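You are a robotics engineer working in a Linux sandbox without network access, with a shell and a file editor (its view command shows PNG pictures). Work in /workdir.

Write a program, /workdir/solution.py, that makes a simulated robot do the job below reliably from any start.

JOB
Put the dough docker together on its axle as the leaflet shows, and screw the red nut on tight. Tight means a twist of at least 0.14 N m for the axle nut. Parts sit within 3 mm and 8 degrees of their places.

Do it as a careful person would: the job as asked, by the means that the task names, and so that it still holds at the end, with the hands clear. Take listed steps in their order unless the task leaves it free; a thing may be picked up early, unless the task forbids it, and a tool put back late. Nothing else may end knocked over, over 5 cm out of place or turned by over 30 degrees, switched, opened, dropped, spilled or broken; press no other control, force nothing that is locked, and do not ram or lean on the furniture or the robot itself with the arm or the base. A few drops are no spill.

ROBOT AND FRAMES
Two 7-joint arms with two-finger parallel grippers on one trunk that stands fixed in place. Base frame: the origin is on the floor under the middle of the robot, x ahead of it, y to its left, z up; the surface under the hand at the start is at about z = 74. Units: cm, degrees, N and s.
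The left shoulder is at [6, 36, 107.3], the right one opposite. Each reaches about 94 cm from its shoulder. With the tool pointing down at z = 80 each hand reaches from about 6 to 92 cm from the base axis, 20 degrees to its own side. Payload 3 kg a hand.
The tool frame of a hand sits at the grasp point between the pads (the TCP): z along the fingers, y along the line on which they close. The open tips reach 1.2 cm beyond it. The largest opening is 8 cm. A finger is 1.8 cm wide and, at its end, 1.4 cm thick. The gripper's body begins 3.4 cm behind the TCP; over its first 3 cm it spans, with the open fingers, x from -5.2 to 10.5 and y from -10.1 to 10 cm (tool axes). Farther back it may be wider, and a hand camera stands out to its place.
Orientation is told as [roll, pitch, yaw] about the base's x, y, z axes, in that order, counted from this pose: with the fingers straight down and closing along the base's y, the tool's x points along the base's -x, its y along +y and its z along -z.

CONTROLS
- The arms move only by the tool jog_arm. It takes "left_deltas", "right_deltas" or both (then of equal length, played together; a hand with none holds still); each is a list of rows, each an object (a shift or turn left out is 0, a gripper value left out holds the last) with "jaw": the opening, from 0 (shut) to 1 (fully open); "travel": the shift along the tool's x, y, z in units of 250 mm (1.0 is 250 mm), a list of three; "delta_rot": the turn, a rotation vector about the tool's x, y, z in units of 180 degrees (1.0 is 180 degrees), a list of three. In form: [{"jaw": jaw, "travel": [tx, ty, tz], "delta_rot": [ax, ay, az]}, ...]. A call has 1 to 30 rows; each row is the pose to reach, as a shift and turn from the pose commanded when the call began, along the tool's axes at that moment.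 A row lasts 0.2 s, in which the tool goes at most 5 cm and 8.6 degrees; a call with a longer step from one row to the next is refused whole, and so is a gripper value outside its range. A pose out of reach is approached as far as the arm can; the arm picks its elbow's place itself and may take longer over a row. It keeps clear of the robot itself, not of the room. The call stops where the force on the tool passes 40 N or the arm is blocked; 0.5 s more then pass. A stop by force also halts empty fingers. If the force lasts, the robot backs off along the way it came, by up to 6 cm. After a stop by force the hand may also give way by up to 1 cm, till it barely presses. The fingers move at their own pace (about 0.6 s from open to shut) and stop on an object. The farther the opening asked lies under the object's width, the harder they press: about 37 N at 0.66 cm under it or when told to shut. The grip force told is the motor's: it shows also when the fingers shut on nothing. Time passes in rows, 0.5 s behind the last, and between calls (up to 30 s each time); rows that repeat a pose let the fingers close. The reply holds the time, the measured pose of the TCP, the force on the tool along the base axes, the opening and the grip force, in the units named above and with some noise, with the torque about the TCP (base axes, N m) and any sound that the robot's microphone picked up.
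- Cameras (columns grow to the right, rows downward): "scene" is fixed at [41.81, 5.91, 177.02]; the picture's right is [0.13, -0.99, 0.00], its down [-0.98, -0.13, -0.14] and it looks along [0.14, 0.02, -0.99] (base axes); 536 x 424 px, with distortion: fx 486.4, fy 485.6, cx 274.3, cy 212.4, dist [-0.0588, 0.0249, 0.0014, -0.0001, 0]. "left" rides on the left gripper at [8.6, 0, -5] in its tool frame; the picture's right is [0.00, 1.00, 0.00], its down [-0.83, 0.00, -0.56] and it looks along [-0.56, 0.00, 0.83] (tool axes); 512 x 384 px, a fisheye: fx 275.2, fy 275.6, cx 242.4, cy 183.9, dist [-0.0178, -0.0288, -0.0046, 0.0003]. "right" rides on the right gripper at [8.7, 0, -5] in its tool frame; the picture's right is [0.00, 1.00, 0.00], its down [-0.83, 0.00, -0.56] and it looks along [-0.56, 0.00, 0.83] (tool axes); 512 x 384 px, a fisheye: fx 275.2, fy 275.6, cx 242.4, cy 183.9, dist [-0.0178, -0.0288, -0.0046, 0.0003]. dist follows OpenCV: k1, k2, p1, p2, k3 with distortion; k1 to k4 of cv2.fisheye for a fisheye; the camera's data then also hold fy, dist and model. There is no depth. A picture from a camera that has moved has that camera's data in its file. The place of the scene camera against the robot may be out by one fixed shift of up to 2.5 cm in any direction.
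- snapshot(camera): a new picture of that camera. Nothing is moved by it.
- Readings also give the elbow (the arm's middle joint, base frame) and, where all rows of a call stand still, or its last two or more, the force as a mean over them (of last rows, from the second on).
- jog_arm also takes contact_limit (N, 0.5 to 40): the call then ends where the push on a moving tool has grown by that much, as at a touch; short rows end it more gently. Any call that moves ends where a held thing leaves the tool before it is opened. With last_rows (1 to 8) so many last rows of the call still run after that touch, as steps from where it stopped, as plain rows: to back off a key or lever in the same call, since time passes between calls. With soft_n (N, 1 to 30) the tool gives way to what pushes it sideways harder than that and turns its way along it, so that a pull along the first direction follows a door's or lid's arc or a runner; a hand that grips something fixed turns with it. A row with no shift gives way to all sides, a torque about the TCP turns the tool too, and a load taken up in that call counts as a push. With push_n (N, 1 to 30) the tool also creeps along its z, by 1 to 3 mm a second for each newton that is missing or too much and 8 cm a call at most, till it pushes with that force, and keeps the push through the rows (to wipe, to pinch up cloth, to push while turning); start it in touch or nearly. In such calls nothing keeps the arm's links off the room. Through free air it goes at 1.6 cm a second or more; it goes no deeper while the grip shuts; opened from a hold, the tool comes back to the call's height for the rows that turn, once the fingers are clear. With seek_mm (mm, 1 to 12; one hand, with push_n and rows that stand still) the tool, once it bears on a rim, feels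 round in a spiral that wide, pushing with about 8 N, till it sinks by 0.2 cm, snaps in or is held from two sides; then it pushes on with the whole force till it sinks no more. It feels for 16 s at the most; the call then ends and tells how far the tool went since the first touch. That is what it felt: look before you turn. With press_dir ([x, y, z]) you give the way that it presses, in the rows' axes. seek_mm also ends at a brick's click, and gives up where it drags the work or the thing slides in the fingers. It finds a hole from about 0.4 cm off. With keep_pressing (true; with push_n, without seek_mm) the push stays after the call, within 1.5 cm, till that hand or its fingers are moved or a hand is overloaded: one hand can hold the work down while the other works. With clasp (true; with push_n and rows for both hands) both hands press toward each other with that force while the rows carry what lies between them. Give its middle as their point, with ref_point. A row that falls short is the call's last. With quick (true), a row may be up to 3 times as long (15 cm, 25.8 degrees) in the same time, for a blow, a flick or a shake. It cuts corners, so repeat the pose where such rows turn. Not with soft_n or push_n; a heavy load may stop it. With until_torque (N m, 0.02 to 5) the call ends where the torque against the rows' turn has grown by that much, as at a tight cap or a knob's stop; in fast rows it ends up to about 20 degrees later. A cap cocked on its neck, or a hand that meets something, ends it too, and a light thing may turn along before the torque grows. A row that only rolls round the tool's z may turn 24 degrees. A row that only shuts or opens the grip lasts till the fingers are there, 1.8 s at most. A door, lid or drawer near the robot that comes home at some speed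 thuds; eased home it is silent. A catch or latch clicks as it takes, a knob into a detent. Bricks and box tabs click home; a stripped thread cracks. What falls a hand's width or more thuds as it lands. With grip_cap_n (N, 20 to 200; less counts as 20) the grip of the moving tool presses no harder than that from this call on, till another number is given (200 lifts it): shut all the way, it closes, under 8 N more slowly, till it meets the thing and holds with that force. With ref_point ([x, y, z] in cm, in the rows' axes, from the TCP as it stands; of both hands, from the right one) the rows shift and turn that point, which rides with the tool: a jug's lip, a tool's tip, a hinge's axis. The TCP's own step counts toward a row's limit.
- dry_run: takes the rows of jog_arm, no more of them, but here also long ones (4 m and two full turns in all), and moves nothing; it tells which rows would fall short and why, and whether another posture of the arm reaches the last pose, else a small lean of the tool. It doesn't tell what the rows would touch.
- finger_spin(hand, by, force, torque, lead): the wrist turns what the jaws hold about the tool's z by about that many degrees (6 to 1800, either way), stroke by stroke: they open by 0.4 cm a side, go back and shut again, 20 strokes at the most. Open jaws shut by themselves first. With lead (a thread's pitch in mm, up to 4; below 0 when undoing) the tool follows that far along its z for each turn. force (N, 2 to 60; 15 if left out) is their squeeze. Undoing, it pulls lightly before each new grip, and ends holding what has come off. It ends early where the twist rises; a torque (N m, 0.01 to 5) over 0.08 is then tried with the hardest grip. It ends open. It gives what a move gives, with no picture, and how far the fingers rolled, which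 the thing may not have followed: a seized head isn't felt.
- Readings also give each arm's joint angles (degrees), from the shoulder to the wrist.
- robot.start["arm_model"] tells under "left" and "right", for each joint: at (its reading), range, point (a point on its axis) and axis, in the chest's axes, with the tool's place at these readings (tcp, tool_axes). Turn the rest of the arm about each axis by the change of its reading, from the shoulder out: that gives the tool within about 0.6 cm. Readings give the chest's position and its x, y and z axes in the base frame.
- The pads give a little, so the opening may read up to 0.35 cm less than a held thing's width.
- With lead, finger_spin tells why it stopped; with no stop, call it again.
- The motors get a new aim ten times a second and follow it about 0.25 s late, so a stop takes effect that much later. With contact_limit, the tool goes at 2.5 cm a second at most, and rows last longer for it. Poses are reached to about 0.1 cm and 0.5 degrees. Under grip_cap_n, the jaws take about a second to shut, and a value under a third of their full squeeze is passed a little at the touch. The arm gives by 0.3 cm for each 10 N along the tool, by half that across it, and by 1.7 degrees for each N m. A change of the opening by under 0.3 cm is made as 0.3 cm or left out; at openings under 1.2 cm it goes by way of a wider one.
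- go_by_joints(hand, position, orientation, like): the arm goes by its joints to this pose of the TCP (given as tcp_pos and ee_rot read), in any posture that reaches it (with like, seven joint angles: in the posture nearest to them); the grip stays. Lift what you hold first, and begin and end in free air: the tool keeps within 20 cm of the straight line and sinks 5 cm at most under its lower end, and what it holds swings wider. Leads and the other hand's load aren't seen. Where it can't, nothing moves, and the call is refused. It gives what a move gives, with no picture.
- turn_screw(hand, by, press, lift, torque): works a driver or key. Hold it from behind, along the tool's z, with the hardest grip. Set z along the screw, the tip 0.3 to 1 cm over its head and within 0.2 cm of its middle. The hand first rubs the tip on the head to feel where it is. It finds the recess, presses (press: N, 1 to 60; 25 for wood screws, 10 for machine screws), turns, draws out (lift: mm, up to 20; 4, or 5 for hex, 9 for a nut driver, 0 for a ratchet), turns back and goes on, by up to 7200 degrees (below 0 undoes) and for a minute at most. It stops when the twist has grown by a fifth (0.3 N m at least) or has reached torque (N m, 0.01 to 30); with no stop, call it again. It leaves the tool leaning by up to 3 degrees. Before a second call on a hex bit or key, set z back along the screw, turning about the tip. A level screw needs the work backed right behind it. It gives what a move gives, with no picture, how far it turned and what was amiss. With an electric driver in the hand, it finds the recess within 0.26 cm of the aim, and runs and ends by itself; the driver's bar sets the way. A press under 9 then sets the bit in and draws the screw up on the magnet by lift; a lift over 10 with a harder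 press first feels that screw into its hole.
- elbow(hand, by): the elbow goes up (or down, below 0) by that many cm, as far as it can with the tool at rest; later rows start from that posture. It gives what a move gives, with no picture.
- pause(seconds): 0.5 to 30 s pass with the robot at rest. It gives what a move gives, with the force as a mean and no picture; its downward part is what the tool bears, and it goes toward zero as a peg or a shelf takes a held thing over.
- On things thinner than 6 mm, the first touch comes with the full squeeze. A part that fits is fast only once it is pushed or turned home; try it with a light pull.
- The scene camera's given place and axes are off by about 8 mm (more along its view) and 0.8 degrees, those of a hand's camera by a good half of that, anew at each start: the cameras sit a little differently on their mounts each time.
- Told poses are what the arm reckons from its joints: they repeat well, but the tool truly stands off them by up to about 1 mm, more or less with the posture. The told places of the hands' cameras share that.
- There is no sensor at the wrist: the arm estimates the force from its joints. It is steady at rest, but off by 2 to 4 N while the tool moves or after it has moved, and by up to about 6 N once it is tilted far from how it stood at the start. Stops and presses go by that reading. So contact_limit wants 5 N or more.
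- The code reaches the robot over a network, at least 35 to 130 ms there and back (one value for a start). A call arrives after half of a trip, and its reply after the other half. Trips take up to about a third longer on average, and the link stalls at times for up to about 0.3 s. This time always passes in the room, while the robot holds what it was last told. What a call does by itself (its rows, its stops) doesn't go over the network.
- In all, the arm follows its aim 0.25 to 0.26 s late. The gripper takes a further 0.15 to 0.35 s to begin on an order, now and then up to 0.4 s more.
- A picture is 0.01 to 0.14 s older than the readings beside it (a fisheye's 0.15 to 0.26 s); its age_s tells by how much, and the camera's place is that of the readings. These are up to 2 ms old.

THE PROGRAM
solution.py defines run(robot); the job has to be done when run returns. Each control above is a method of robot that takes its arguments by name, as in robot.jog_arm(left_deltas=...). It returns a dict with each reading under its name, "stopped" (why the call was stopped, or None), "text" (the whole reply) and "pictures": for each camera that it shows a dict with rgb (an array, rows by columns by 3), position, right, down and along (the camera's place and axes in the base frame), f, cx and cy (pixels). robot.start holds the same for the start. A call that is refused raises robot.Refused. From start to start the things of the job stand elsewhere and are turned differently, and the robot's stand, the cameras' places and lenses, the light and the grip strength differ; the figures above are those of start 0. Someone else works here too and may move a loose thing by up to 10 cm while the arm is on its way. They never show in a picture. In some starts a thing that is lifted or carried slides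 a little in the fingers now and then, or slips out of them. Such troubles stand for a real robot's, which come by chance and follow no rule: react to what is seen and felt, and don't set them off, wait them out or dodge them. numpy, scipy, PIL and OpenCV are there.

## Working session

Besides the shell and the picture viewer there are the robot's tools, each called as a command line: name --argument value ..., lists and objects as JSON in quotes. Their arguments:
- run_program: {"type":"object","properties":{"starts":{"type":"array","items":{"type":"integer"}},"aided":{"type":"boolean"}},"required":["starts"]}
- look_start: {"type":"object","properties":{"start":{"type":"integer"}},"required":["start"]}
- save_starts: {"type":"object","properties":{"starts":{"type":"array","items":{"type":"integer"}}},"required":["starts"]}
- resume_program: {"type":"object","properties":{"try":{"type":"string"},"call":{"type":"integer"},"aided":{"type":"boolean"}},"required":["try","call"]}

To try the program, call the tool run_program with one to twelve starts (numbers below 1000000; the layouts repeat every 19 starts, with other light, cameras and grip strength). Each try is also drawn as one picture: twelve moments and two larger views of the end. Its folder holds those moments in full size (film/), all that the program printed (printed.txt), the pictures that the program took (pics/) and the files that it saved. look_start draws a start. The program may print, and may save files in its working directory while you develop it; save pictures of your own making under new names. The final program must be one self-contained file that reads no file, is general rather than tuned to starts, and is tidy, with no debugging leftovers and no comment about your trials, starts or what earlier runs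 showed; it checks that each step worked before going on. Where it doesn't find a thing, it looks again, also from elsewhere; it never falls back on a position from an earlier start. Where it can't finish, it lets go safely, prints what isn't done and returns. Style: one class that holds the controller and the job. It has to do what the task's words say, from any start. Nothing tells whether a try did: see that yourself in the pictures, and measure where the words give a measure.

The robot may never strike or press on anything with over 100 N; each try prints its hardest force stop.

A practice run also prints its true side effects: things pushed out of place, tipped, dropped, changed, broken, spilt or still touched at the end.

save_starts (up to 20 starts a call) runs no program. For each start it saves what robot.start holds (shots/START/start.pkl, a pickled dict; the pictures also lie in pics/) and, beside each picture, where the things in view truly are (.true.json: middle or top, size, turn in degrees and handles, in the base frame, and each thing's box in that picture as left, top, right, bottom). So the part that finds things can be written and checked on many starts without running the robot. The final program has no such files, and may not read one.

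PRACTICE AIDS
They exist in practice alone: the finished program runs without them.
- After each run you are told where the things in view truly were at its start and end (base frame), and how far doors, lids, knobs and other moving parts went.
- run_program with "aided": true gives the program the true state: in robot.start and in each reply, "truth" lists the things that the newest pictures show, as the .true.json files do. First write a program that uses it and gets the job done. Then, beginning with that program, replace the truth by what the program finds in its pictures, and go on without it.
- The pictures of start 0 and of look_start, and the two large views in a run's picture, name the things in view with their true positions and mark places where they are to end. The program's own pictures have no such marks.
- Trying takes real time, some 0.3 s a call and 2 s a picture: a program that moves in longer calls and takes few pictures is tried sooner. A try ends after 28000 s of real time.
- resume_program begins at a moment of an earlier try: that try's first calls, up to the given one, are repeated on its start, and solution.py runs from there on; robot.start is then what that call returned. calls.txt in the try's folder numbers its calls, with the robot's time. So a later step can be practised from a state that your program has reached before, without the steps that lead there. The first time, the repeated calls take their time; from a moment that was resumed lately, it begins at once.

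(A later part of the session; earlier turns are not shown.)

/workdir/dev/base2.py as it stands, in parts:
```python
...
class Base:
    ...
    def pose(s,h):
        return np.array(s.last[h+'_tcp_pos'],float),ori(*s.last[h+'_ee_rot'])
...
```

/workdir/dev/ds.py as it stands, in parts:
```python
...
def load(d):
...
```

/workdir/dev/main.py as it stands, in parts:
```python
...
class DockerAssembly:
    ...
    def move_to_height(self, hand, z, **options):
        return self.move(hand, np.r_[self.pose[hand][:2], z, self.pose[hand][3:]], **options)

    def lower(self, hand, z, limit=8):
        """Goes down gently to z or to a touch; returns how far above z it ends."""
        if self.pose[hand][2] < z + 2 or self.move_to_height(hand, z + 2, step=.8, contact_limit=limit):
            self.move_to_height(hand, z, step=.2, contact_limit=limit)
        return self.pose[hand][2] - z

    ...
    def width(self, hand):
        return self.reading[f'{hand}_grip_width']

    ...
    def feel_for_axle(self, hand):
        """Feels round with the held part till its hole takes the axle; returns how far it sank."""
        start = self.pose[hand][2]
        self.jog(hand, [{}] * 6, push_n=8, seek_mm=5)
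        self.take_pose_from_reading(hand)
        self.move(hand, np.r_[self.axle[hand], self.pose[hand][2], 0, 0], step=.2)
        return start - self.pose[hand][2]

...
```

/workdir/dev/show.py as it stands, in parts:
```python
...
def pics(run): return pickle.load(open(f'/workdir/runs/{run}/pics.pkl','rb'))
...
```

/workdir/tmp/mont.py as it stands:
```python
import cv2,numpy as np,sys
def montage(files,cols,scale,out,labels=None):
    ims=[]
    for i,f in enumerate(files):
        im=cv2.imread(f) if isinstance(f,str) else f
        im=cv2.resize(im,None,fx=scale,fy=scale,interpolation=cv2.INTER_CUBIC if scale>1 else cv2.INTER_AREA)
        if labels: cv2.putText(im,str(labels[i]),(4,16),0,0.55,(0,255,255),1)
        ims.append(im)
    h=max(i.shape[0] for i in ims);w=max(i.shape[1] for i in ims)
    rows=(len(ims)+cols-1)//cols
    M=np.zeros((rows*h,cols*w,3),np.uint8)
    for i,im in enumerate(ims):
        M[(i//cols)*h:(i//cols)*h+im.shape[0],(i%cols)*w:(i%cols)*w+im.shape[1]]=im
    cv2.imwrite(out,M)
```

```bash
cd /workdir; cat dev/main.py | sed -n 520,1100p
```

```text
        return not self.reading['stopped']

    def move(self, hand, goal, step=4.5, **options):
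        """Goes straight to a pose, shedding any roll; False if the hand was stopped or fell short."""
        start = np.r_[self.pose[hand], self.roll[hand]]
        gap = np.r_[goal, 0] - start
        if length(gap) < .01:
            return True
        count = int(np.ceil(max(length(gap[:3]) / step, length(gap[3:]) / 7.5)))
        path, axes = np.linspace(start, start + gap, count + 1)[1:MOST_ROWS + 1], tool_axes(*start[3:])
        rows = [{'travel': ((pose - start)[:3] @ axes / 25).tolist(),
                 'delta_rot': (Rotation.from_matrix(axes.T @ tool_axes(*pose[3:])).as_rotvec() / np.pi).tolist()}
                for pose in path]
        went = self.jog(hand, rows, **options)
        self.take_pose_from_reading(hand)
        miss = np.r_[self.pose[hand], self.roll[hand]] - path[-1]
        if not went or length(miss[:3]) > 1 or length(miss[3:]) > 3:
            return False
        if length(miss[:3]) < .2 and length(miss[3:5]) < .8:
            self.pose[hand], self.roll[hand] = path[-1, :5], path[-1, 5]
        return count <= MOST_ROWS or self.move(hand, goal, step, **options)

    def move_to_height(self, hand, z, **options):
        return self.move(hand, np.r_[self.pose[hand][:2], z, self.pose[hand][3:]], **options)

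    def lower(self, hand, z, limit=8):
        """Goes down gently to z or to a touch; returns how far above z it ends."""
        if self.pose[hand][2] < z + 2 or self.move_to_height(hand, z + 2, step=.8, contact_limit=limit):
            self.move_to_height(hand, z, step=.2, contact_limit=limit)
        return self.pose[hand][2] - z

    def set_fingers(self, hand, opening):
        self.jog(hand, [{'jaw': min(opening / 8, 1)}])
        if self.reading['stopped']:
            self.take_pose_from_reading(hand)

    def width(self, hand):
        return self.reading[f'{hand}_grip_width']

    def holds(self, hand):
        return self.width(hand) > .6 and self.reading[f'{hand}_grip_force'] > 8

    def straighten(self, hand):
        """Brings the elbow back over the line from shoulder to hand, from which every turn makes it drift."""
        joints, pose = self.reading[f'{hand}_joint angles'], self.pose[hand]
        if abs(joints[2]) > 8 + abs(pose[4]) / 2:
            roll = arm_posture(self.shoulder[hand], pose[None])[2][0]
            like = np.array([roll - SIDE[hand] * pose[3], joints[1], 0, joints[3], 0, joints[5], roll])
            orientation = [0, float(pose[4]), float((pose[3] + 180) % 360 - 180)]
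            try:
                self.reading = self.robot.go_by_joints(hand=hand, position=pose[:3].tolist(), orientation=orientation,
                                                       like=like.tolist())
            except self.robot.Refused:
                self.reading = self.robot.elbow(hand=hand, by=10)
            self.take_pose_from_reading(hand)
        return not self.reading['stopped']

    def cross(self, hand, goal, lowest):
        """Goes over to the goal's place and turn, as low as all that is in the way allows."""
        path, worth = np.linspace(self.pose[hand], goal, 25), {}
        for z in np.arange(lowest, max(lowest, 104) + .1, 1.5):
            path[:, 2] = z
            room = min(self.clearance(hand, path, 8).min(), self.room_at(path[:, :3]).min() - 2.5, 2.5)
            overreach = max(.3 - arm_posture(self.shoulder[hand], path)[0].min(), 0)
            worth[z] = room - 5 * overreach - z / 20
            if room == 2.5:
                break
        z = max(worth, key=worth.get)
        return self.move_to_height(hand, z) and self.move(hand, np.r_[goal[:2], z, goal[3:]]) and self.straighten(hand)

    def travel(self, hand, goal):
        """Goes to a pose; larger turns are made where the arm has room and reach to spare."""
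        start, shoulder = self.pose[hand], self.shoulder[hand][:2]
        shift, turn = length((goal - start)[:2]), length((goal - start)[3:])
        legs = [(goal, max(start[2], goal[2]))] if shift > 1.5 or turn > 10 else []
        if shift > 12 or turn > 25:
            midway = (start + goal)[:2] / 2 - shoulder
            inward = np.clip(-SIDE[hand] * np.degrees(np.arctan2(midway[1], midway[0])), 18, 45)
            midway = shoulder + np.clip(length(midway), 52, 66) * heading(-SIDE[hand] * inward)
            legs = [(np.r_[midway, start[2:4], 0], start[2]), (np.r_[midway, goal[2:4], 0], min(start[2], goal[2])),
                    (goal, min(goal[2], max(start[2], 100)))]
        return all(self.cross(hand, *leg) for leg in legs) and self.move(hand, goal)

    def park(self, hand):
        pose = mirrored(hand, PARK)
        return length(self.pose[hand] - pose) < 2 or self.travel(hand, pose) or self.travel(hand, pose)

    def make_way_for(self, hand):
        if not self.park('right' if hand == 'left' else 'left'):
            raise RuntimeError('an arm is stuck')

    # ------------------------------------------------------------ looking

    def look(self, hand):
        self.reading = self.robot.pause(seconds=.5)
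        return make_view(hand, self.robot.snapshot(camera=hand)['pictures'][hand], self.mount[hand])

    def look_from(self, hand, poses):
        return [self.look(hand) for pose in poses if self.travel(hand, pose)]

    def find_furniture(self, views):
        """Looks over the table, from elsewhere too if need be; returns the stand's axle and way, and the leaflet."""
        for shift in ([0, 0, 0, 0, 0], [-8, -6, 3, 20, 0], [-4, 4, 5, -30, 0]):
            for hand in SIDE:
                self.set_fingers(hand, 8)
                views += self.look_from(hand, [mirrored(hand, np.add(pose, shift)) for pose in SURVEY])
                self.park(hand)
                self.recalibrate(hand, views)
            stand = find_stand(views)
            leaflet = stand and find_leaflet(views, stand[0])
            if leaflet:
                break
        if not stand:
            raise RuntimeError('the stand with the axle was not found')
        return *stand, leaflet

    def measure_axle(self, axle, views):
        """Each hand finds the axle with its own camera, so that its own errors cancel; returns the last result."""
        for hand in SIDE:
            poses = np.array([np.r_[axle, OVER_AXLE, SIDE[hand] * yaw, 0] for yaw in (0, -45, -90, -180)])
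            if arm_posture(self.shoulder[hand], poses)[0].min() > 2:
                self.make_way_for(hand)
                new = self.look_from(hand, poses)
                views += new
                self.recalibrate(hand, views)
                if len(new) == len(poses):
                    axle = self.axle[hand] = find_axle(new, axle)
        if not self.axle:
            raise RuntimeError('no hand can get over the axle')
        return axle

    def survey(self):
        """Calibrates the cameras and maps the stand, the leaflet, the axle, the parts and all other things."""
        views = []
        axle, way, leaflet = self.find_furniture(views)
        walls = [solid(axle + (WALL_BEHIND + 50, 0), 200, half=(50, 100)),
                 solid(axle + (0, WALL_BESIDE + 50), 200, half=(100, 50)),
                 solid(axle - (0, OTHER_KIT + 50), TABLE + 22, half=(100, 50))]
        self.fixed = [solid(axle, AXLE_TIP, 1)] + leaflet + walls
        axle = self.measure_axle(axle, views)
        self.stack = solid(axle, AXLE_FOOT, SHAPES['wheel'].radius)
        blocks = [solid(axle + way * (start + end) / 2, TABLE + height, half=((end - start) / 2, half_width), way=way)
                  for start, end, half_width, height in STAND_BLOCKS]
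        self.fixed = [solid(axle, AXLE_TIP, AXLE_RADIUS), self.stack] + blocks + leaflet + walls
        for view in views:
            self.update_parts(view, sightings(view))
        floor = at_height(GRID, TABLE)
        self.clutter = find_clutter(views) & (distance_to(blocks, floor) > 8) & (distance_to(leaflet, floor) > 3)
        self.unclutter()

    def recalibrate(self, hand, views):
        """The parts' sizes can only be judged with a mount that is about right, so it takes two rounds."""
        own = [view for view in views if view.hand == hand]
        for sized in (False, True):
            seen = [part for view in own for part in sightings(view) if (part.sure if sized else part.sharp)]
            self.mount[hand] = calibrate(seen, self.mount[hand])
            for view in own:
                remount(view, self.mount[hand])

    def hidden(self, eyes, points, margin):
        """Whether a fixed thing comes within margin of each line of sight."""
        sight_lines = np.linspace(points, eyes, 60)
        return distance_to(self.fixed, sight_lines).min(0) <= margin

    def believable(self, part):
        """Doubtful sightings count only for a kind that has gone astray; dark clutter can pass for a disc."""
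        in_the_open = self.to_clutter(part.foot) > 1.5
        return (length(part.foot[:2] - self.stack.middle) < WORK_RADIUS
                and not self.hidden(part.view.eye, part.foot + [0, 0, .8], 0 if part.sure else .4)
                and (part.sure or part.kind == self.astray) and (in_the_open or part.sure and part.kind != 'disc'))

    def update_parts(self, view, seen):
        """Enters what a picture shows in the map, and strikes out parts that are plainly gone."""
        seen = [part for part in seen if self.believable(part)]
        kept = []
        for old in self.parts:
            radius = SHAPES[old.kind].radius
            if any(length(new.foot - old.foot) < radius for new in seen):
                continue
            in_plain_view = (in_frame(view, project(view, old.foot), 300 * (radius + 1) / length(old.foot - view.eye))
                             and not self.hidden(view.eye, old.foot, radius))
            old.trust -= in_plain_view
            if old.trust >= 0:
                kept.append(old)
        for new in seen:
            same = [old for old in self.parts if old.kind == new.kind and length(new.foot - old.foot) < 1]
            new.trust = 2 if same else 1
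        self.parts = kept + seen
        self.unclutter()

    def unclutter(self):
        for part in self.parts:
            self.clutter &= length(GRID - part.foot[:2]) > part.sure * (SHAPES[part.kind].radius + 2)

    def forget(self, gone):
        self.parts = [part for part in self.parts if part is not gone]

    def look_for_parts(self, hand):
        view = self.look(hand)
        self.update_parts(view, sightings(view, self.parts))
        return view

    def known(self, kind):
        return [part for part in self.parts if part.kind == kind]

    def needed(self, kind):
        return ORDER[self.done:].count(kind)

    def search(self, kind, attempt):
        """Looks over the table again, from other places each time, till no part of this kind is missing."""
        self.astray, axle = kind, self.stack.middle
        shift = np.array([(0, 0, 0, 0, 0), (-8, -8, -4, 30, 0), (-4, 6, -2, -60, 0)][attempt % 3])
        for hand in sorted(SIDE, key=lambda hand: self.pose[hand][2]):
            self.make_way_for(hand)
            self.set_fingers(hand, 8)
            poses = [np.r_[axle - [4, 0], 100, SIDE[hand] * yaw, 15] for yaw in (0, -150) if hand in self.axle]
            for pose in poses + [mirrored(hand, pose + shift) for pose in SURVEY]:
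                if self.travel(hand, pose):
                    self.look_for_parts(hand)
                    if sum(part.sure for part in self.known(kind)) >= self.needed(kind) and self.plan(kind):
                        return

    # ------------------------------------------------------------ planning

    def obstacles(self, but=None):
        return self.fixed + [solid(part.foot, part.foot[2] + SHAPES[part.kind].height, SHAPES[part.kind].radius)
                             for part in self.parts if part is not but]

    def to_clutter(self, points):
        """Distance from points to the things that are not known; they are taken to be 7 cm high."""
        beside = cv2.distanceTransform(np.uint8(~self.clutter), cv2.DIST_L2, 5) * CELL
        cells = np.clip((points[..., :2] - CORNER) / CELL, 0, np.array(beside.shape) - 1).astype(int)
        return np.hypot(beside[cells[..., 0], cells[..., 1]], np.maximum(points[..., 2] - TABLE - 7, 0))

    def room_at(self, points, but=None):
        return np.minimum(self.to_clutter(points), distance_to(self.obstacles(but), points))

    def clearance(self, hand, poses, opening, but=None):
        outline = hand_outline(opening)
        points = poses[:, None, :3] + outline @ tool_axes(poses[:, 3], poses[:, 4]).transpose(0, 2, 1)
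        housings = arm_posture(self.shoulder[hand], poses)[3]
        over_table = points[:, outline[:, 2] <= -PALM_DEPTH, 2].min(1) - TABLE
        return np.min([self.room_at(points, but).min(1), over_table, distance_to(self.fixed, housings).min(1) - 5.2], 0)

    def pose_costs(self, hand, poses, opening, but=None):
        """How awkward each pose at the table is; infinite where the arm can't take it."""
        spare, bend, roll, _ = arm_posture(self.shoulder[hand], poses)
        from_other_hand = length(poses[:, :2] - mirrored(hand, PARK)[:2] * [1, -1])
        usable = (spare > .25) & (bend > 5) & (-195 < roll) & (roll < 100) & (from_other_hand > 26)
        room = np.zeros(len(poses))
        if usable.any():
            room[usable] = self.clearance(hand, poses[usable], opening, but)
        way_there = poses - self.pose[hand]
        costs = (4 * np.maximum(1.6 - room, 0) ** 2 + 2 * np.maximum(1.3 - spare, 0) + np.maximum(25 - bend, 0) / 20
                 + abs(poses[:, 4]) / 20 + abs(roll + 10) / 400
                 + np.minimum(length(way_there[:, :2]) / 20 + length(way_there[:, 3:]) / 40, .5))
        return np.where(room > .25, costs, np.inf)

    def grasp_for(self, part, hand, upright):
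        """The best way for a hand to grip a part: upright and centred, or else in any way."""
        yaw, tilt, off_centre, costs = grips(part, upright)
        xy = part.foot[:2] + (off_centre + .25 * np.sin(np.radians(tilt)))[:, None] * heading(yaw)
        poses = np.column_stack([xy, TABLE + grip_height(tilt), yaw, tilt])
        eyes = poses[:, :3] + tool_axes(yaw, tilt) @ CAMERA_IN_TOOL + [0, 0, 8]
        release, release_costs = best_release(part, yaw, tilt)
        costs += (release_costs + self.pose_costs(hand, poses, open_width(part.kind), part)
                  + 5 * self.hidden(eyes, np.broadcast_to(part.foot, eyes.shape), .8 * SHAPES[part.kind].radius))
        for failed in self.failed[hand]:
            costs += 2 * (length((poses - failed) / [3, 3, 3, 35, 15]) < 1)
        best, direct = costs.argmin(), upright and part.sure and hand in self.axle
        return Record(part=part, hand=hand, pose=poses[best], release=release[best], direct=direct,
                      cost=costs[best] + 3 * (not direct) - 6 * (not part.sure) + (2 - part.trust) / 4)

    def best_grasp(self, parts, hands):
        """A direct grasp can take the part straight to the axle. Parts that lie askew are put right first."""
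        options = []
        for upright in (True, False):
            options += [self.grasp_for(part, hand, upright) for part in parts for hand in hands]
            best = min(options, key=lambda grasp: grasp.cost, default=None)
            if best and (best.direct and best.cost < EASY or not upright and np.isfinite(best.cost)):
                return best
        return None

    def plan(self, kind):
        return self.best_grasp(self.known(kind), SIDE)

    def shut_in(self):
        """The parts that will be hard to get at once the stack is high."""
        top, self.stack.top = self.stack.top, THREAD_FOOT
        parts = [part for part in self.parts if length(part.foot[:2] - self.stack.middle) < 18
                 and all(self.grasp_for(part, hand, True).cost > EASY for hand in SIDE)]
        self.stack.top = top
        return parts

    # ------------------------------------------------------------ handling

    def approach(self, wanted):
        """Brings a hand over one of the parts that wanted() lists, as seen in a close picture; returns the grasp."""
        for _ in range(5):
            grasp = self.best_grasp(wanted(), SIDE)
            if not grasp:
                break
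            hand, aim = grasp.hand, grasp.part
            self.make_way_for(hand)
            self.set_fingers(hand, open_width(aim.kind))
            if self.travel(hand, grasp.pose + [0, 0, 8, 0, 0]):
                self.look_for_parts(hand)
                self.forget(aim)
                still_there = [part for part in self.known(aim.kind) if length(part.foot - aim.foot) < 1.5]
                closer = self.best_grasp(still_there, [hand])
                if closer:
                    return closer
            self.failed[hand].append(grasp.pose)
        return None

    def examine(self, grasp):
        """Looks from several sides at a part that may have tumbled, and plans the grasp anew."""
        hand, part = grasp.hand, grasp.part
        poses = np.array([np.r_[part.foot[:2] - 6 * heading(yaw), OVER_AXLE, yaw, 0]
                          for yaw in SIDE[hand] * np.array([30, -60, -150])])
        views = [part.view] + self.look_from(hand, poses[np.isfinite(self.pose_costs(hand, poses, 8))])
        find_lie([view for view in views if not self.hidden(view.eye, part.foot, SHAPES[part.kind].radius)], part)
        return self.best_grasp([part], [hand])

    def pick(self, grasp):
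        """Grips the part and lifts it; the grasp stays direct only if it felt as expected."""
        hand, pose, hover = grasp.hand, grasp.pose, grasp.pose + [0, 0, 8, 0, 0]
        if self.travel(hand, hover):
            short = self.lower(hand, pose[2])
            if short < 1.4:
                self.set_fingers(hand, 0)
                self.forget(grasp.part)
                grasp.direct &= short < .3 and abs(self.width(hand) - SHAPES[grasp.part.kind].width) < .25
            self.move_to_height(hand, hover[2])
        if not self.holds(hand):
            self.failed[hand].append(pose)
        return self.holds(hand)

    def set_down(self, hand, tilt):
        """Puts the held part on a clear spot from which a hand can take it upright."""
        spots = self.stack.middle + lattice(np.arange(-24, 9, 2), np.arange(-26, 27, 2))
        room = np.minimum(self.room_at(at_height(spots, TABLE)), 8)
        stretch = np.min([abs(length(spots - self.shoulder[other][:2]) - 62) for other in self.axle], 0)
        worth = room - np.maximum(stretch - 8, 0) - length(spots - self.pose[hand][:2]) / 25
        index, yaw = lattice(np.argsort(-worth)[:60], range(-210, 211, 30)).astype(int).T
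        poses = np.column_stack(np.broadcast_arrays(*spots[index].T, TABLE + grip_height(tilt), yaw, tilt))
        opening = self.width(hand) + 1.5
        costs = self.pose_costs(hand, poses, opening) - worth[index]
        for best in np.argsort(costs)[:12:4]:
            pose = poses[best]
            if self.holds(hand) and np.isfinite(costs[best]) and self.travel(hand, pose + [0, 0, 8, 0, 0]):
                self.lower(hand, pose[2])
                self.set_fingers(hand, opening)
                self.cross(hand, np.r_[pose[:4], 0], pose[2] + 12)
        if self.holds(hand):
            self.lower(hand, TABLE + grip_height(self.pose[hand][4]))
            self.set_fingers(hand, opening)
            self.move_to_height(hand, OVER_AXLE)

    def put_aside(self, grasp):
        """Sets the part down if the hand still has it, and looks at what lies below."""
        if self.holds(grasp.hand):
            self.set_down(grasp.hand, grasp.release)
        self.set_fingers(grasp.hand, open_width(grasp.part.kind))
        self.look_for_parts(grasp.hand)

    def make_room(self):
        """Moves the parts that the growing stack would shut in to open spots."""
        for _ in range(6):
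            grasp = self.approach(self.shut_in)
            if not grasp:
                break
            self.pick(grasp)
            self.put_aside(grasp)

    def seat_height(self):
        return AXLE_FOOT + sum(SHAPES[kind].height for kind in ORDER[:self.done])

    def over_axle(self, hand):
        return np.r_[self.axle[hand], OVER_AXLE, 0, 0]

    def feel_for_axle(self, hand):
        """Feels round with the held part till its hole takes the axle; returns how far it sank."""
        start = self.pose[hand][2]
        self.jog(hand, [{}] * 6, push_n=8, seek_mm=5)
        self.take_pose_from_reading(hand)
        self.move(hand, np.r_[self.axle[hand], self.pose[hand][2], 0, 0], step=.2)
        return start - self.pose[hand][2]

    def thread_on(self, hand, kind):
        """Lowers the held part onto the shaft and lets it go; False if the hole was not found."""
        goal = max(self.seat_height() + grip_height(0) + .1, AXLE_TIP - PALM_DEPTH + .6)
        if self.lower(hand, goal, 15) > .4 and self.holds(hand):
            self.feel_for_axle(hand)
            if self.lower(hand, goal, 15) > .4:
                return False
        self.set_fingers(hand, open_width(kind))
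        return True

    def spin(self, hand, by):
        """Turns the nut; returns how far, and whether it was stopped by the twist."""
        self.move(hand, np.r_[self.axle[hand], self.seat_height() + 2, self.pose[hand][3], 0])
        self.reading = self.robot.finger_spin(hand=hand, by=by, force=15, torque=TIGHT_TORQUE, lead=THREAD_PITCH_MM)
        self.take_pose_from_reading(hand)
        return self.reading['fingers rolled'], 'rose to the torque' in self.reading['text']

    def screw_on(self, hand):
        """Sets the held nut on the axle and turns it till it is tight; False if that failed."""
        on_tip = AXLE_TIP + grip_height(0)
        self.lower(hand, on_tip - 1, 6)
        if self.feel_for_axle(hand) < .25 and self.pose[hand][2] > on_tip - .35:
            return False
        self.set_fingers(hand, SHAPES['nut'].width + 1)
        tight = False
        for _ in range(8):
            turned, stopped = self.spin(hand, 720)
            tight = stopped and turned < 60
            if tight or self.width(hand) < 1:
                break
        self.set_fingers(hand, open_width('nut'))
        return tight

    def top_score(self, hand, kind):
        """How much the top of the stack looks like a part of this kind that lies in its place."""
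        view, shape = self.look(hand), SHAPES[kind]
        toward = np.degrees(np.arctan2(*(view.eye[:2] - self.axle[hand])[::-1]))
        radii, ways = np.linspace(shape.bore + .15, shape.body - .15, 6), heading(toward + np.arange(-40, 41, 10))
        face = at_height(self.axle[hand] + radii[:, None, None] * ways, self.seat_height() + shape.height)
        cues = colour_cues(tint_at(view, project(view, face)))
        cues['wheel'] = 1 - np.max(list(cues.values()), 0)
        return cues[kind].mean()

    def on_top(self, hand, kind):
        return any(self.travel(hand, self.over_axle(hand) - [0, 0, 0, SIDE[hand] * yaw, 0])
                   and self.top_score(hand, kind) > .75 for yaw in (0, 60))

    def fit_on(self, hand, kind):
        """Fits the part that is held over the axle; True if it is then seen in its place."""
        fitted = self.screw_on(hand) if kind == 'nut' else self.thread_on(hand, kind)
        self.move_to_height(hand, OVER_AXLE)
        return fitted and self.on_top(hand, kind)

    def regain(self, hand, kind):
        """Deals with a part that slipped out, in case it landed on the axle; True if it is then in its place.

        A nut that sits on the tip is gripped again. Fingers astride the shaft push any other part down it.
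        """
        self.set_fingers(hand, open_width(kind) if kind == 'nut' else 1.4)
        if not self.travel(hand, self.over_axle(hand)):
            return False
        if kind != 'nut':
            self.lower(hand, max(self.seat_height() + SHAPES[kind].height + .3, AXLE_TIP - 1.5) + TIP_LENGTH)
        elif self.lower(hand, AXLE_TIP + .6) < 1:
            self.set_fingers(hand, SHAPES[kind].width - .7)
            if self.holds(hand):
                return self.fit_on(hand, kind)
        self.set_fingers(hand, open_width(kind))
        return kind != 'nut' and self.on_top(hand, kind)

    def put_on(self, hand, kind):
        if self.travel(hand, self.over_axle(hand)) and self.holds(hand) and self.fit_on(hand, kind):
            return True
        return not self.holds(hand) and self.regain(hand, kind)

    def add_part(self, kind):
        self.astray = None
        for attempt in range(14):
            if len(self.known(kind)) < self.needed(kind) or not self.plan(kind):
                self.search(kind, attempt)
            grasp = self.approach(lambda: self.known(kind))
            if grasp and self.astray and SHAPES[kind].leans:
                grasp = self.examine(grasp)
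            picked = grasp and self.pick(grasp)
            if picked and grasp.direct and self.put_on(grasp.hand, kind):
                return
            if not picked or grasp.direct:
                self.astray = kind
            if grasp:
                self.put_aside(grasp)
        raise RuntimeError(f'the {kind} could not be put on the axle')

    def retire(self, hand):
        """Lets go safely of whatever the hand still holds, and takes the hand out of the way."""
        if self.holds(hand):
            if length(self.pose[hand][:3] - [*self.stack.middle, THREAD_FOOT]) < 2.5:
                self.set_fingers(hand, self.width(hand) + 1.5)
            else:
                self.set_down(hand, 0)
        self.park(hand)

    def run(self):
        try:
            self.survey()
            self.make_room()
            for kind in ORDER:
                self.add_part(kind)
                self.stack.top = self.seat_height() + SHAPES[kind].height
                self.done += 1
        except (RuntimeError, ValueError, self.robot.Refused) as trouble:
            print(f'Stopped: {trouble}. Not done: {", ".join(ORDER[self.done:])}.')
        for hand in sorted(SIDE, key=lambda hand: self.pose[hand][2]):
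            try:
                self.retire(hand)
            except self.robot.Refused as trouble:
                print(f'The {hand} hand could not be taken away: {trouble}')


def run(robot):
    DockerAssembly(robot).run()
```

```bash
cd /workdir; cat dev/debug.py; cat dev/rd.py; cat dev/show.py; awk '$1>=380 && $1<=480' runs/032_start302/log.txt | cut -c1-200
```

```text
# ======== practice hook ========
import functools, time as _time, pickle as _pickle, traceback as _tb
np.set_printoptions(precision=2, suppress=True, linewidth=200)
_LOG = []
_STATE = Record(calls=0, depth=0, t=0.0, pics=[], readings=[])


def note(*a):
    _LOG.append(f'{_STATE.calls:4d} {_STATE.t:7.1f} ' + '  ' * _STATE.depth + ' '.join(_fmt(x) for x in a))


def _fmt(x):
    if isinstance(x, Record):
        if hasattr(x, 'pose') and hasattr(x, 'part'):
            return f'<{x.part.kind} {x.part.foot} {x.hand} {x.pose} rel={x.release} sure={x.part.sure} lean={x.part.lean},{x.part.toward} direct={x.direct} cost={x.cost:.1f}>'
        if hasattr(x, 'rgb'):
            return '<view>'
        if hasattr(x, 'foot'):
            return f'<{x.kind} {x.foot}>'
        return '<rec>'
    if callable(x):
        return ''
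    if isinstance(x, (float, np.floating)):
        return f'{x:.2f}'
    if isinstance(x, (list, tuple)):
        return '[' + ' '.join(_fmt(y) for y in x) + ']'
    return str(x)


class _Spy:
    def __init__(self, robot):
        self._r = robot
        self.start, self.Refused = robot.start, robot.Refused

    def __getattr__(self, name):
        def call(**kw):
            _STATE.calls += 1
            r = getattr(self._r, name)(**kw)
            _STATE.t = r.get('time', _STATE.t)
            hand = kw.get('hand') or kw.get('camera') or ('left' if 'left_deltas' in kw else 'right')
            if name == 'snapshot':
                _STATE.pics.append((_STATE.calls, hand, r['pictures'][hand], r.get('truth'), r.get(f'{hand}_tcp_pos'), r.get(f'{hand}_ee_rot')))
            _STATE.readings.append((_STATE.calls, name, hand, {k: v for k, v in kw.items() if 'deltas' not in k}, {k: v for k, v in r.items() if k != 'pictures'}))
            extra = [k for k in r if k not in self.start and k not in ('stopped', 'text', 'pictures', 'truth', 'taken', 'stops so far') and 'mean force' not in k and 'joints allow' not in k and 'hardest' not in k and 'stopped in' not in k]
            if r.get('stopped') or name == 'elbow' or (extra and name != 'finger_spin'):
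                note('!', name, hand, (r.get('stopped') or '').replace('stopped in ', '').split('; the commanded')[0], 'pos', r.get(f'{hand}_tcp_pos'), 'w', r.get(f'{hand}_grip_width'), {k: r[k] for k in extra})
            return r
        return call


def _wrap(name):
    f = getattr(DockerAssembly, name, None)
    if f is None:
        return

    @functools.wraps(f)
    def g(self, *a, **k):
        quiet = name in _QUIET
        if not quiet:
            note('>', name, *a)
            _STATE.depth += 1
        try:
            r = f(self, *a, **k)
        finally:
            _STATE.depth -= not quiet
        if quiet:
            note('=', name, *(() if name == 'best_grasp' else a), '->', r, *([self.width(a[0])] if name == 'holds' else []))
        elif r is not None:
            note('<', name, r)
        if name == 'survey':
            note('axle', self.axle, 'mount', self.mount)
            note('parts', self.parts)
        return r
    setattr(DockerAssembly, name, g)


def _peek(name):
    f = getattr(DockerAssembly, name)

    def g(self, hand, *a):
        self.look(hand)
        truth, tcp = _STATE.readings[-1][4].get('truth'), self.pose[hand][:3]
        if truth:
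            t = min([t for t in truth if t['name'] in ('pin wheel', 'end disc', 'wheel spacer', 'axle nut')], key=lambda t: length(np.array(t['centre']) - tcp))
            note('HELD', t['name'], 'centre-tcp', np.array(t['centre']) - tcp, 'tilt', t.get('tilt'), 'w', self.width(hand))
        return f(self, hand, *a)
    setattr(DockerAssembly, name, g)


_peek('thread_on')
_peek('screw_on')
_QUIET = ['best_grasp', 'lower', 'holds', 'top_score', 'feel_for_axle', 'spin']
for _n in _QUIET + ['survey', 'search', 'approach', 'pick', 'set_down', 'thread_on', 'screw_on', 'add_part', 'examine', 'regain', 'make_room']:
    _wrap(_n)


def run(robot):
    t0 = _time.process_time()
    try:
        DockerAssembly(_Spy(robot)).run()
    except Exception:
        print(_tb.format_exc()[-600:])
        note(_tb.format_exc())
    note('cpu', _time.process_time() - t0)
    open('log.txt', 'w').write('\n'.join(_LOG) + '\n')
    _pickle.dump(_STATE.pics, open('pics.pkl', 'wb'))
    _pickle.dump(_STATE.readings, open('readings.pkl', 'wb'))
import sys,pickle,numpy as np
for a in sys.argv[1:]:
    run,lo,hi=a.split(':'); r,s=run.split('_'); print('--',a)
    for n,name,h,kw,r in pickle.load(open(f'/workdir/runs/{r}_start{s}/readings.pkl','rb')):
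        if int(lo)<=n<=int(hi) and f'{h}_tcp_pos' in r:
            T=[t for t in r.get('truth') or [] if t['name'] in ('pin wheel','end disc','wheel spacer','axle nut')]
            t=min(T,key=lambda t:np.linalg.norm(np.subtract(t['centre'],r[f'{h}_tcp_pos']))) if T and name=='snapshot' else None
            print(n,r['time'],name,h,r[f'{h}_tcp_pos'],r[f'{h}_ee_rot'],'F',r[f'{h}_force'],'w',r[f'{h}_grip_width'],'g',r[f'{h}_grip_force'],(r['stopped'] or '')[:70],r.get('heard') or '',(t['name'],t['centre'],t['tilt']) if t else '')
import pickle,sys,cv2,numpy as np
sys.path.insert(0,'/workdir/tmp')
from mont import montage
def pics(run): return pickle.load(open(f'/workdir/runs/{run}/pics.pkl','rb'))
if __name__=='__main__':
    ims=[];labs=[]
    for a in sys.argv[1:]:
        run,n=a.split(':'); P=pics(run); p=min(P,key=lambda p:abs(p[0]-int(n)))
        ims.append(np.ascontiguousarray(p[2]['rgb'][...,::-1])); labs.append(f'{run[-3:]}:{p[0]}')
    montage(ims,min(3,len(ims)),1.0,'/workdir/tmp/a.png',labs)
 388   512.9     = best_grasp -> <wheel [62.66 26.   74.  ] left [ 62.66  26.    75.45 -30.23   0.  ] rel=0 sure=True lean=0,0 direct=True cost=0.0>
 388   512.9   < approach <wheel [62.66 26.   74.  ] left [ 62.66  26.    75.45 -30.23   0.  ] rel=0 sure=True lean=0,0 direct=True cost=0.0>
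 388   512.9   > pick <wheel [62.66 26.   74.  ] left [ 62.66  26.    75.45 -30.23   0.  ] rel=0 sure=True lean=0,0 direct=True cost=0.0>
 391   519.5     = lower left 75.45 -> 0.00
 393   522.1     = holds left -> True 4.72
 393   522.1     = holds left -> True 4.72
 393   522.1   < pick True
 400   529.5   = holds left -> True 4.72
 400   529.5   > thread_on left wheel
 403   533.3     ! jog_arm left row 7 (left hand): the force on the tool changed by as much as was asked pos [63.43 6.20 89.43] w 3.73 {}
 403   533.3     = lower left 86.60 15 -> 2.83
 403   533.3     = holds left -> True 3.73
 404   550.3     ! jog_arm left  pos [63.25 6.31 89.09] w 3.71 {'the left tool went since the first touch': [-0.2, 0.12, -0.33]}
 405   551.3     = feel_for_axle left -> 0.32
 407   553.7     ! jog_arm left row 5 (left hand): the force on the tool changed by as much as was asked pos [63.37 6.24 89.12] w 3.72 {}
 407   553.7     = lower left 86.60 15 -> 2.52
 407   553.7   < thread_on False
 408   554.6   = holds left -> True 3.71
 408   554.6   = holds left -> True 3.71
 408   554.6   > set_down left 0
 408   554.6     = holds left -> True 3.71
 418   568.4     ! jog_arm left row 10 (left hand): the force on the tool changed by as much as was asked pos [51.12 12.11 75.99] w 3.71 {}
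 418   568.4     = lower left 75.45 -> 0.54
 421   571.6     = holds left -> False 5.21
 421   571.6     = holds left -> False 5.21
 421   571.6     = holds left -> False 5.21
 424   573.8   = best_grasp -> <wheel [50.97 11.87 74.  ] left [ 50.97  11.87  75.45 -30.51   0.  ] rel=0 sure=True lean=0,0 direct=True cost=0.3>
 424   573.8   > approach 
 424   573.8     = best_grasp -> <wheel [50.97 11.87 74.  ] left [ 50.97  11.87  75.45 -30.51   0.  ] rel=0 sure=True lean=0,0 direct=True cost=0.3>
 428   577.0     = best_grasp -> <wheel [50.96 11.88 74.  ] left [ 50.96  11.88  75.45 -30.59   0.  ] rel=0 sure=True lean=0,0 direct=True cost=0.0>
 428   577.0   < approach <wheel [50.96 11.88 74.  ] left [ 50.96  11.88  75.45 -30.59   0.  ] rel=0 sure=True lean=0,0 direct=True cost=0.0>
 428   577.0   > pick <wheel [50.96 11.88 74.  ] left [ 50.96  11.88  75.45 -30.59   0.  ] rel=0 sure=True lean=0,0 direct=True cost=0.0>
 431   583.8     = lower left 75.45 -> 0.00
 433   586.5     = holds left -> True 4.72
 433   586.5     = holds left -> True 4.72
 433   586.5   < pick True
 439   592.9   = holds left -> True 4.72
 439   592.9   > thread_on left wheel
 442   596.2     ! jog_arm left row 6 (left hand): the force on the tool changed by as much as was asked pos [63.46 5.97 91.13] w 4.72 {}
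 442   596.2     = lower left 86.60 15 -> 4.53
 442   596.2     = holds left -> True 4.72
 443   613.4     ! jog_arm left  pos [63.04 6.33 91.18] w 4.71 {'the left tool went since the first touch': [-0.36, 0.32, 0.04]}
 444   614.5     = feel_for_axle left -> -0.05
 445   615.8     ! jog_arm left row 3 (left hand): the force on the tool changed by as much as was asked pos [63.50 5.97 91.12] w 4.72 {}
 445   615.8     = lower left 86.60 15 -> 4.52
 445   615.8   < thread_on False
 446   616.6   = holds left -> True 4.72
 446   616.6   = holds left -> True 4.72
 446   616.6   > set_down left 0
 446   616.6     = holds left -> True 4.72
 454   628.5     = lower left 75.45 -> 0.00
 456   630.6     = holds left -> False 6.21
 456   630.6     = holds left -> False 6.21
 456   630.6     = holds left -> False 6.21
 459   632.5   = best_grasp -> <wheel [51.3  10.09 74.  ] left [ 51.3   10.09  75.45 -30.26   0.  ] rel=0 sure=True lean=0,0 direct=True cost=0.3>
 459   632.5   > approach 
 459   632.5     = best_grasp -> <wheel [51.3  10.09 74.  ] left [ 51.3   10.09  75.45 -30.26   0.  ] rel=0 sure=True lean=0,0 direct=True cost=0.3>
 463   635.7     = best_grasp -> <wheel [51.33 10.1  74.  ] left [ 51.33  10.1   75.45 -30.23   0.  ] rel=0 sure=True lean=0,0 direct=True cost=0.0>
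 463   635.7   < approach <wheel [51.33 10.1  74.  ] left [ 51.33  10.1   75.45 -30.23   0.  ] rel=0 sure=True lean=0,0 direct=True cost=0.0>
 463   635.7   > pick <wheel [51.33 10.1  74.  ] left [ 51.33  10.1   75.45 -30.23   0.  ] rel=0 sure=True lean=0,0 direct=True cost=0.0>
 466   642.5     = lower left 75.45 -> 0.00
 468   645.3     = holds left -> True 4.72
 468   645.3     = holds left -> True 4.72
 468   645.3   < pick True
 474   651.5   = holds left -> True 4.72
 474   651.5   > thread_on left wheel
 477   654.8     ! jog_arm left row 6 (left hand): the force on the tool changed by as much as was asked pos [63.50 5.91 91.16] w 4.71 {}
 477   654.8     = lower left 86.60 15 -> 4.56
 477   654.8     = holds left -> True 4.71
 478   672.0     ! jog_arm left  pos [63.48 6.43 91.19] w 4.71 {'the left tool went since the first touch': [0.05, 0.49, 0.05]}
 479   673.2     = feel_for_axle left -> -0.03
 480   674.5     ! jog_arm left row 3 (left hand): the force on the tool changed by as much as was asked pos [63.58 5.93 91.16] w 4.72 {}
 480   674.5     = lower left 86.60 15 -> 4.56
 480   674.5   < thread_on False
```

```bash
cd /workdir; export OMP_NUM_THREADS=1; python dev/show.py 032_start302:388 032_start302:402 032_start302:424 032_start302:441 032_start302:476 032_start302:618; python dev/rd.py 032_302:390:425 | cut -c1-260
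```

```text
-- 032_302:390:425
390 516.9 jog_arm left [62.62, 25.95, 77.46] [-0.1, 0.1, -30.2] F [-0.4, 1.7, 1.1] w 6.21 g 0.0   
391 519.5 jog_arm left [62.63, 26.0, 75.48] [-0.1, 0.2, -30.2] F [-0.7, 1.4, 1.8] w 6.21 g 0.1   
392 521.2 jog_arm left [62.63, 26.0, 75.48] [-0.1, 0.1, -30.2] F [-0.7, 1.4, 1.7] w 4.72 g 32.1   
393 522.1 jog_arm left [62.58, 25.97, 83.41] [-0.1, 0.2, -30.2] F [0.0, -0.2, -1.5] w 4.72 g 32.2   
394 522.9 jog_arm left [62.58, 25.95, 84.95] [-0.1, 0.2, -30.2] F [0.1, 1.1, -1.2] w 4.72 g 32.0   
395 524.1 jog_arm left [63.02, 16.05, 84.95] [-0.1, 0.2, -30.1] F [-0.6, 1.1, -0.4] w 4.72 g 31.6   
396 525.0 jog_arm left [62.99, 15.99, 89.45] [-0.1, 0.2, -30.2] F [0.3, 0.8, -0.3] w 4.72 g 31.5   
397 526.6 jog_arm left [63.01, 16.03, 89.48] [-0.3, 0.1, -0.1] F [0.2, 1.7, -0.7] w 4.72 g 31.6   
398 527.6 jog_arm left [62.99, 16.02, 94.95] [-0.2, 0.1, -0.2] F [-1.0, 1.2, -0.9] w 4.72 g 31.9   
399 528.8 jog_arm left [63.39, 6.03, 94.97] [0.1, 0.1, 0.0] F [-0.2, 0.9, -2.0] w 4.72 g 31.8   
400 529.5 jog_arm left [63.36, 5.98, 93.49] [0.0, 0.1, 0.0] F [0.2, 0.2, -0.8] w 4.72 g 31.8   
401 530.6 pause right [52.96, -34.95, 111.98] [-0.1, -0.2, 0.0] F [-2.1, -0.6, -0.2] w 3.2 g 0.1   
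403 533.3 jog_arm left [63.43, 6.2, 89.43] [-0.5, -0.1, 0.2] F [0.0, 3.8, 3.6] w 3.73 g 31.6 stopped in row 7 (left hand): the force on the tool changed by as much  
404 550.3 jog_arm left [63.25, 6.31, 89.09] [-1.1, -0.3, -0.1] F [-1.9, -1.3, 8.3] w 3.71 g 32.4   
405 551.3 jog_arm left [63.36, 6.28, 89.11] [0.0, 0.2, 0.0] F [-2.7, 5.4, 8.4] w 3.71 g 31.9   
406 552.0 jog_arm left [63.38, 6.29, 89.09] [-0.1, 0.0, 0.0] F [-4.6, 5.5, 17.1] w 3.71 g 31.7   
407 553.7 jog_arm left [63.37, 6.24, 89.12] [-0.4, 0.0, 0.1] F [-0.1, 1.8, 4.3] w 3.72 g 32.1 stopped in row 5 (left hand): the force on the tool changed by as much  
408 554.6 jog_arm left [63.22, 6.02, 93.26] [1.2, 0.0, 0.0] F [1.1, 1.0, -0.6] w 3.71 g 32.4   
409 555.7 jog_arm left [63.31, 6.02, 94.76] [0.3, 0.4, 0.1] F [0.7, 0.9, -1.4] w 3.71 g 32.4   
410 556.6 jog_arm left [57.24, 9.1, 94.84] [0.2, 0.3, 0.0] F [0.6, -0.8, -1.2] w 3.71 g 32.2   
411 557.7 jog_arm left [57.2, 9.12, 88.01] [0.2, 0.3, 0.1] F [0.2, 0.3, 0.1] w 3.71 g 31.7   
412 559.0 jog_arm left [57.2, 9.07, 87.99] [-0.1, 0.4, -29.9] F [0.8, 0.4, 0.1] w 3.71 g 31.8   
413 560.1 go_by_joints left [57.21, 9.02, 87.97] [0.2, 0.0, -30.1] F [0.8, 0.3, -1.1] w 3.71 g 32.0   
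414 560.9 jog_arm left [57.21, 9.0, 87.94] [-0.4, 0.0, -30.0] F [0.8, 0.3, -0.2] w 3.71 g 31.7   
415 561.9 jog_arm left [51.08, 12.21, 87.86] [-0.3, -0.1, -30.0] F [-0.3, 0.5, -1.2] w 3.71 g 31.5   
416 562.8 jog_arm left [51.11, 12.19, 83.45] [-0.4, 0.0, -30.0] F [-1.0, 0.9, 0.6] w 3.71 g 32.4   
417 565.8 jog_arm left [51.14, 12.12, 77.41] [-0.4, 0.0, -30.0] F [0.1, 1.3, 0.7] w 3.71 g 32.0   
418 568.4 jog_arm left [51.12, 12.11, 75.99] [-0.4, 0.0, -30.0] F [0.0, 0.8, 1.5] w 3.71 g 32.1 stopped in row 10 (left hand): the force on the tool changed by as muc  
419 569.6 jog_arm left [51.12, 12.11, 75.99] [-0.4, 0.0, -30.0] F [0.1, 0.6, 0.8] w 5.21 g 0.0   
420 570.8 jog_arm left [51.1, 12.12, 87.39] [0.1, -0.2, -30.0] F [1.4, 0.7, -0.5] w 5.21 g 0.1   
421 571.6 jog_arm left [51.07, 12.1, 87.43] [0.1, -0.1, -30.0] F [1.0, 0.4, -0.6] w 5.21 g 0.1   
422 572.8 jog_arm left [51.06, 12.1, 87.42] [0.1, -0.1, -30.0] F [1.5, 0.7, -0.6] w 6.21 g 0.0   
423 573.8 pause right [52.94, -34.95, 111.98] [-0.1, -0.2, 0.0] F [-0.4, -0.8, -1.2] w 3.2 g 0.1   
425 575.2 jog_arm left [51.07, 12.1, 87.43] [0.1, -0.1, -30.0] F [1.3, 0.7, -0.4] w 6.21 g 0.1   
```

View /workdir/tmp/a.png

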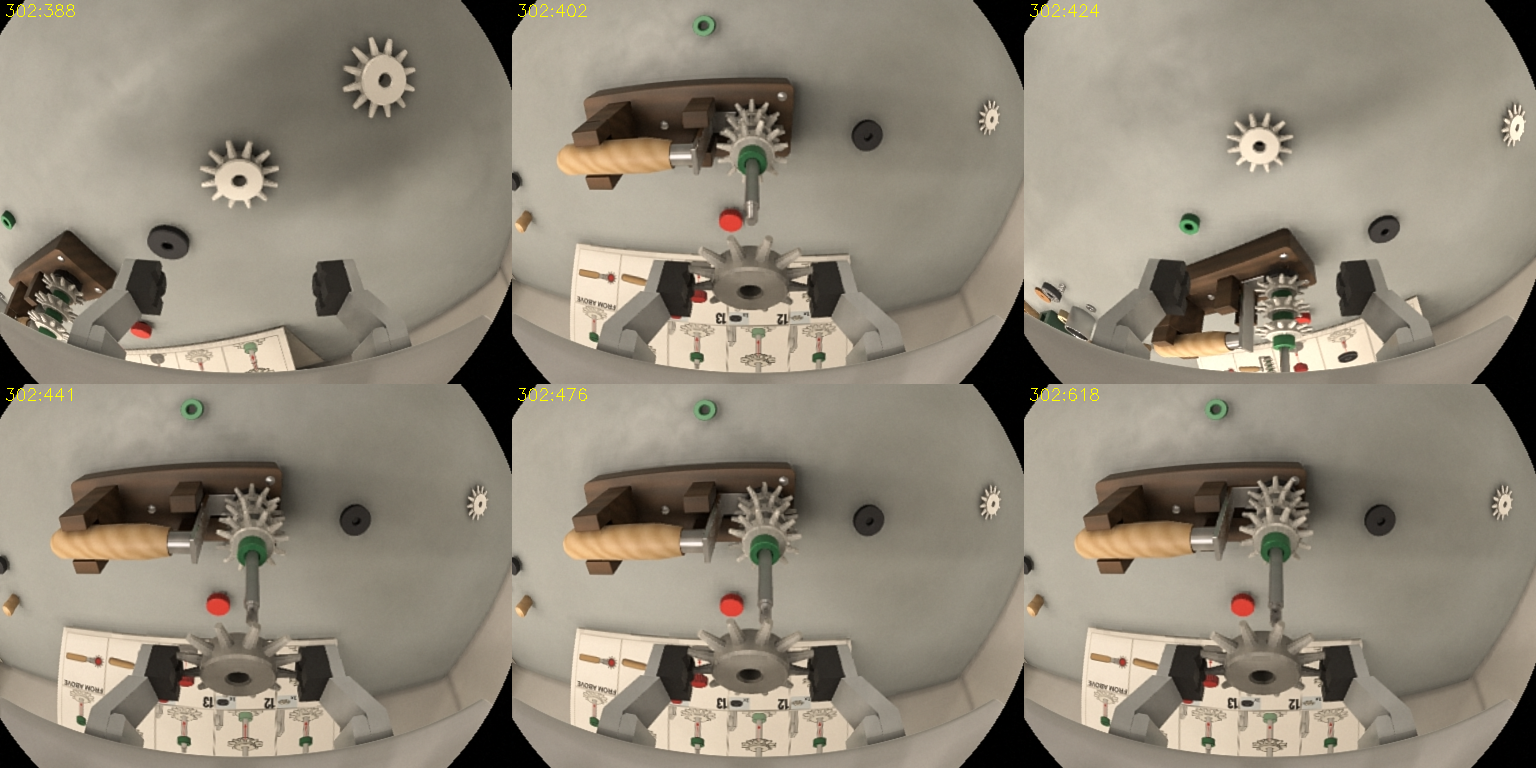

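```bash
cd /workdir; cat dev/x6.py; sed -n 398,412p runs/032_start302/calls.txt | cut -c1-250; python - <<'E'
import pickle,cv2,numpy as np,sys
sys.path.insert(0,'tmp')
from mont import montage
P=pickle.load(open('runs/032_start302/pics.pkl','rb'))
L=[l.split() for l in open('runs/032_start302/log.txt') if 'thread_on' in l and '> ' in l and 'wheel' in l]
ims=[];labs=[]
for l in L[:8]:
    n=int(l[0])+2
    p=[p for p in P if p[0]==n][0]
    im=p[2]['rgb'][190:340,160:320,::-1]
    ims.append(cv2.resize(im,None,fx=2.4,fy=2.4,interpolation=cv2.INTER_CUBIC)); labs.append(f'{n} {p[1]}')
montage(ims,4,1.0,'tmp/a.png',labs)
E
```

```text
# ======== cocked nut experiment ========
class Cocked(DockerAssembly):
    def nut(self):
        T = self.robot.snapshot(camera='left')['truth']
        return [(t['centre'], t['tilt']) for t in T if t['name'] == 'axle nut']
    def run(self):
        h = 'left'; A = self.pose[h][:2].copy(); self.axle[h] = A; self.done = 11
        for tilt in (TILT,):
            back = tool_axes(0, tilt)[:, 2] * -1.45
            self.move(h, np.r_[A + back[:2], 93.4, 0, tilt])
            print('lower', self.lower(h, 89.85, 6), self.nut())
            for k in range(3):
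                self.reading = self.robot.finger_spin(hand=h, by=360, force=15, torque=TIGHT_TORQUE, lead=THREAD_PITCH_MM)
                self.take_pose_from_reading(h)
                print('tilted', self.reading['fingers rolled'], self.reading['stopped'], self.reading.get('heard'), self.pose[h], self.nut())
                if self.reading['stopped']: break
            for k in range(5):
                print('straight', self.spin(h, 720), self.reading.get('heard'), self.nut())
                if self.reading['stopped']: break
            print('undo', self.spin(h, -360), self.nut(), self.width(h))
TILT = 6
DockerAssembly = Cocked
398 527.6 s jog_arm
399 528.8 s jog_arm
400 529.5 s jog_arm
401 530.6 s pause
402 530.7 s snapshot
403 533.3 s jog_arm
404 550.3 s jog_arm
405 551.3 s jog_arm
406 552.0 s jog_arm
407 553.7 s jog_arm
408 554.6 s jog_arm
409 555.7 s jog_arm
410 556.6 s jog_arm
411 557.7 s jog_arm
412 559.0 s jog_arm
```

View /workdir/tmp/a.png

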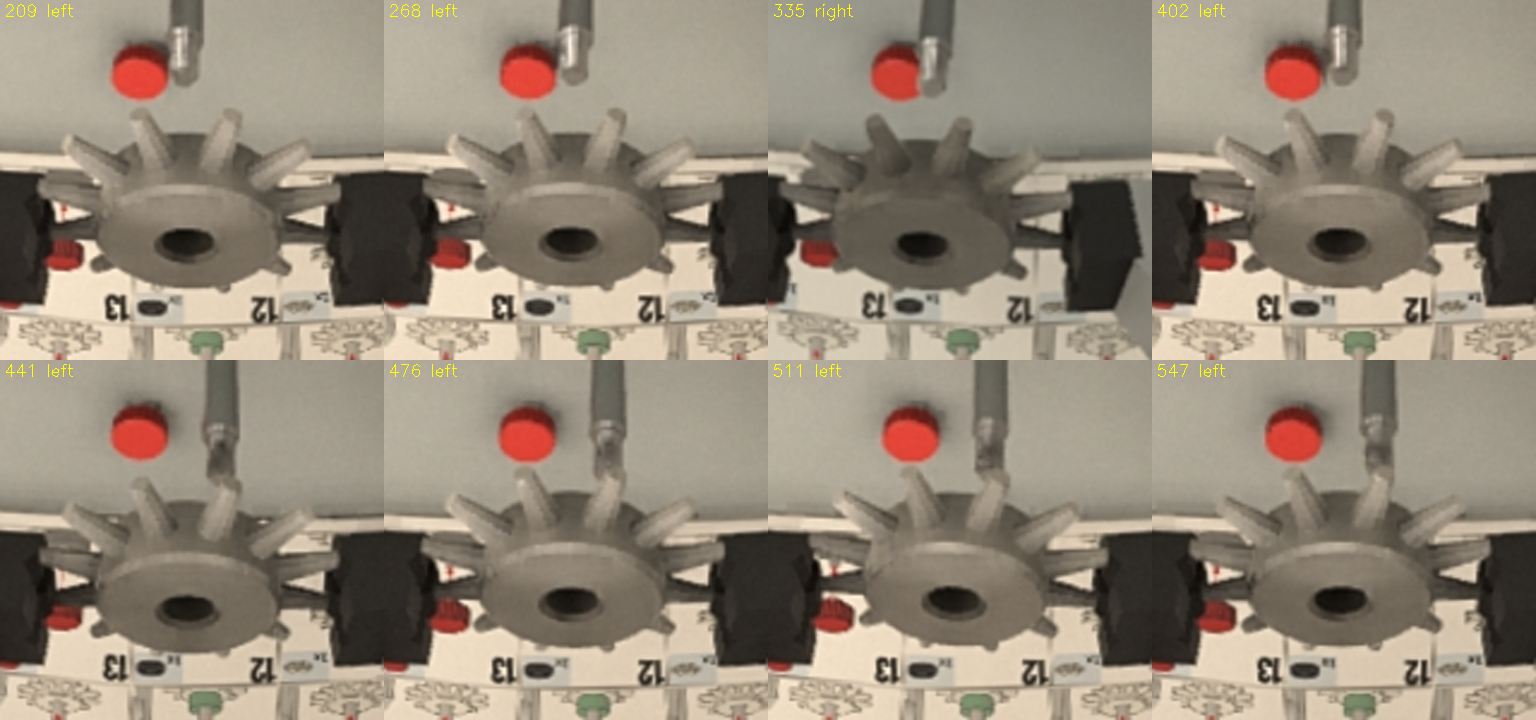

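```bash
cd /workdir; cat > dev/x7.py <<'E'


# ======== look at a jam ========
class Jam(DockerAssembly):
    def show(self, label):
        self.robot.pause(seconds=.5)
        T = self.robot.snapshot(camera='left')['truth']
        print(label, self.pose['left'], self.width('left'), [(t['name'], t['centre'], t.get('tilt')) for t in T if t['centre'][2] > 83 or 'frame' in t['name']])
    def run(self):
        h = 'left'; self.axle[h] = np.array([63.38, 5.98]); self.done = 7
        self.show('after lower')
        self.feel_for_axle(h); self.show('after feel')
        self.lower(h, 86.6, 15); self.show('after lower 2')
        for z in (89.6, 90.4, 91.2, 92.2, 93.4):
            self.move_to_height(h, z); self.show('up')
DockerAssembly = Jam
E
cat dev/main.py dev/debug.py dev/x7.py > solution.py
```

```text
(no output)
```

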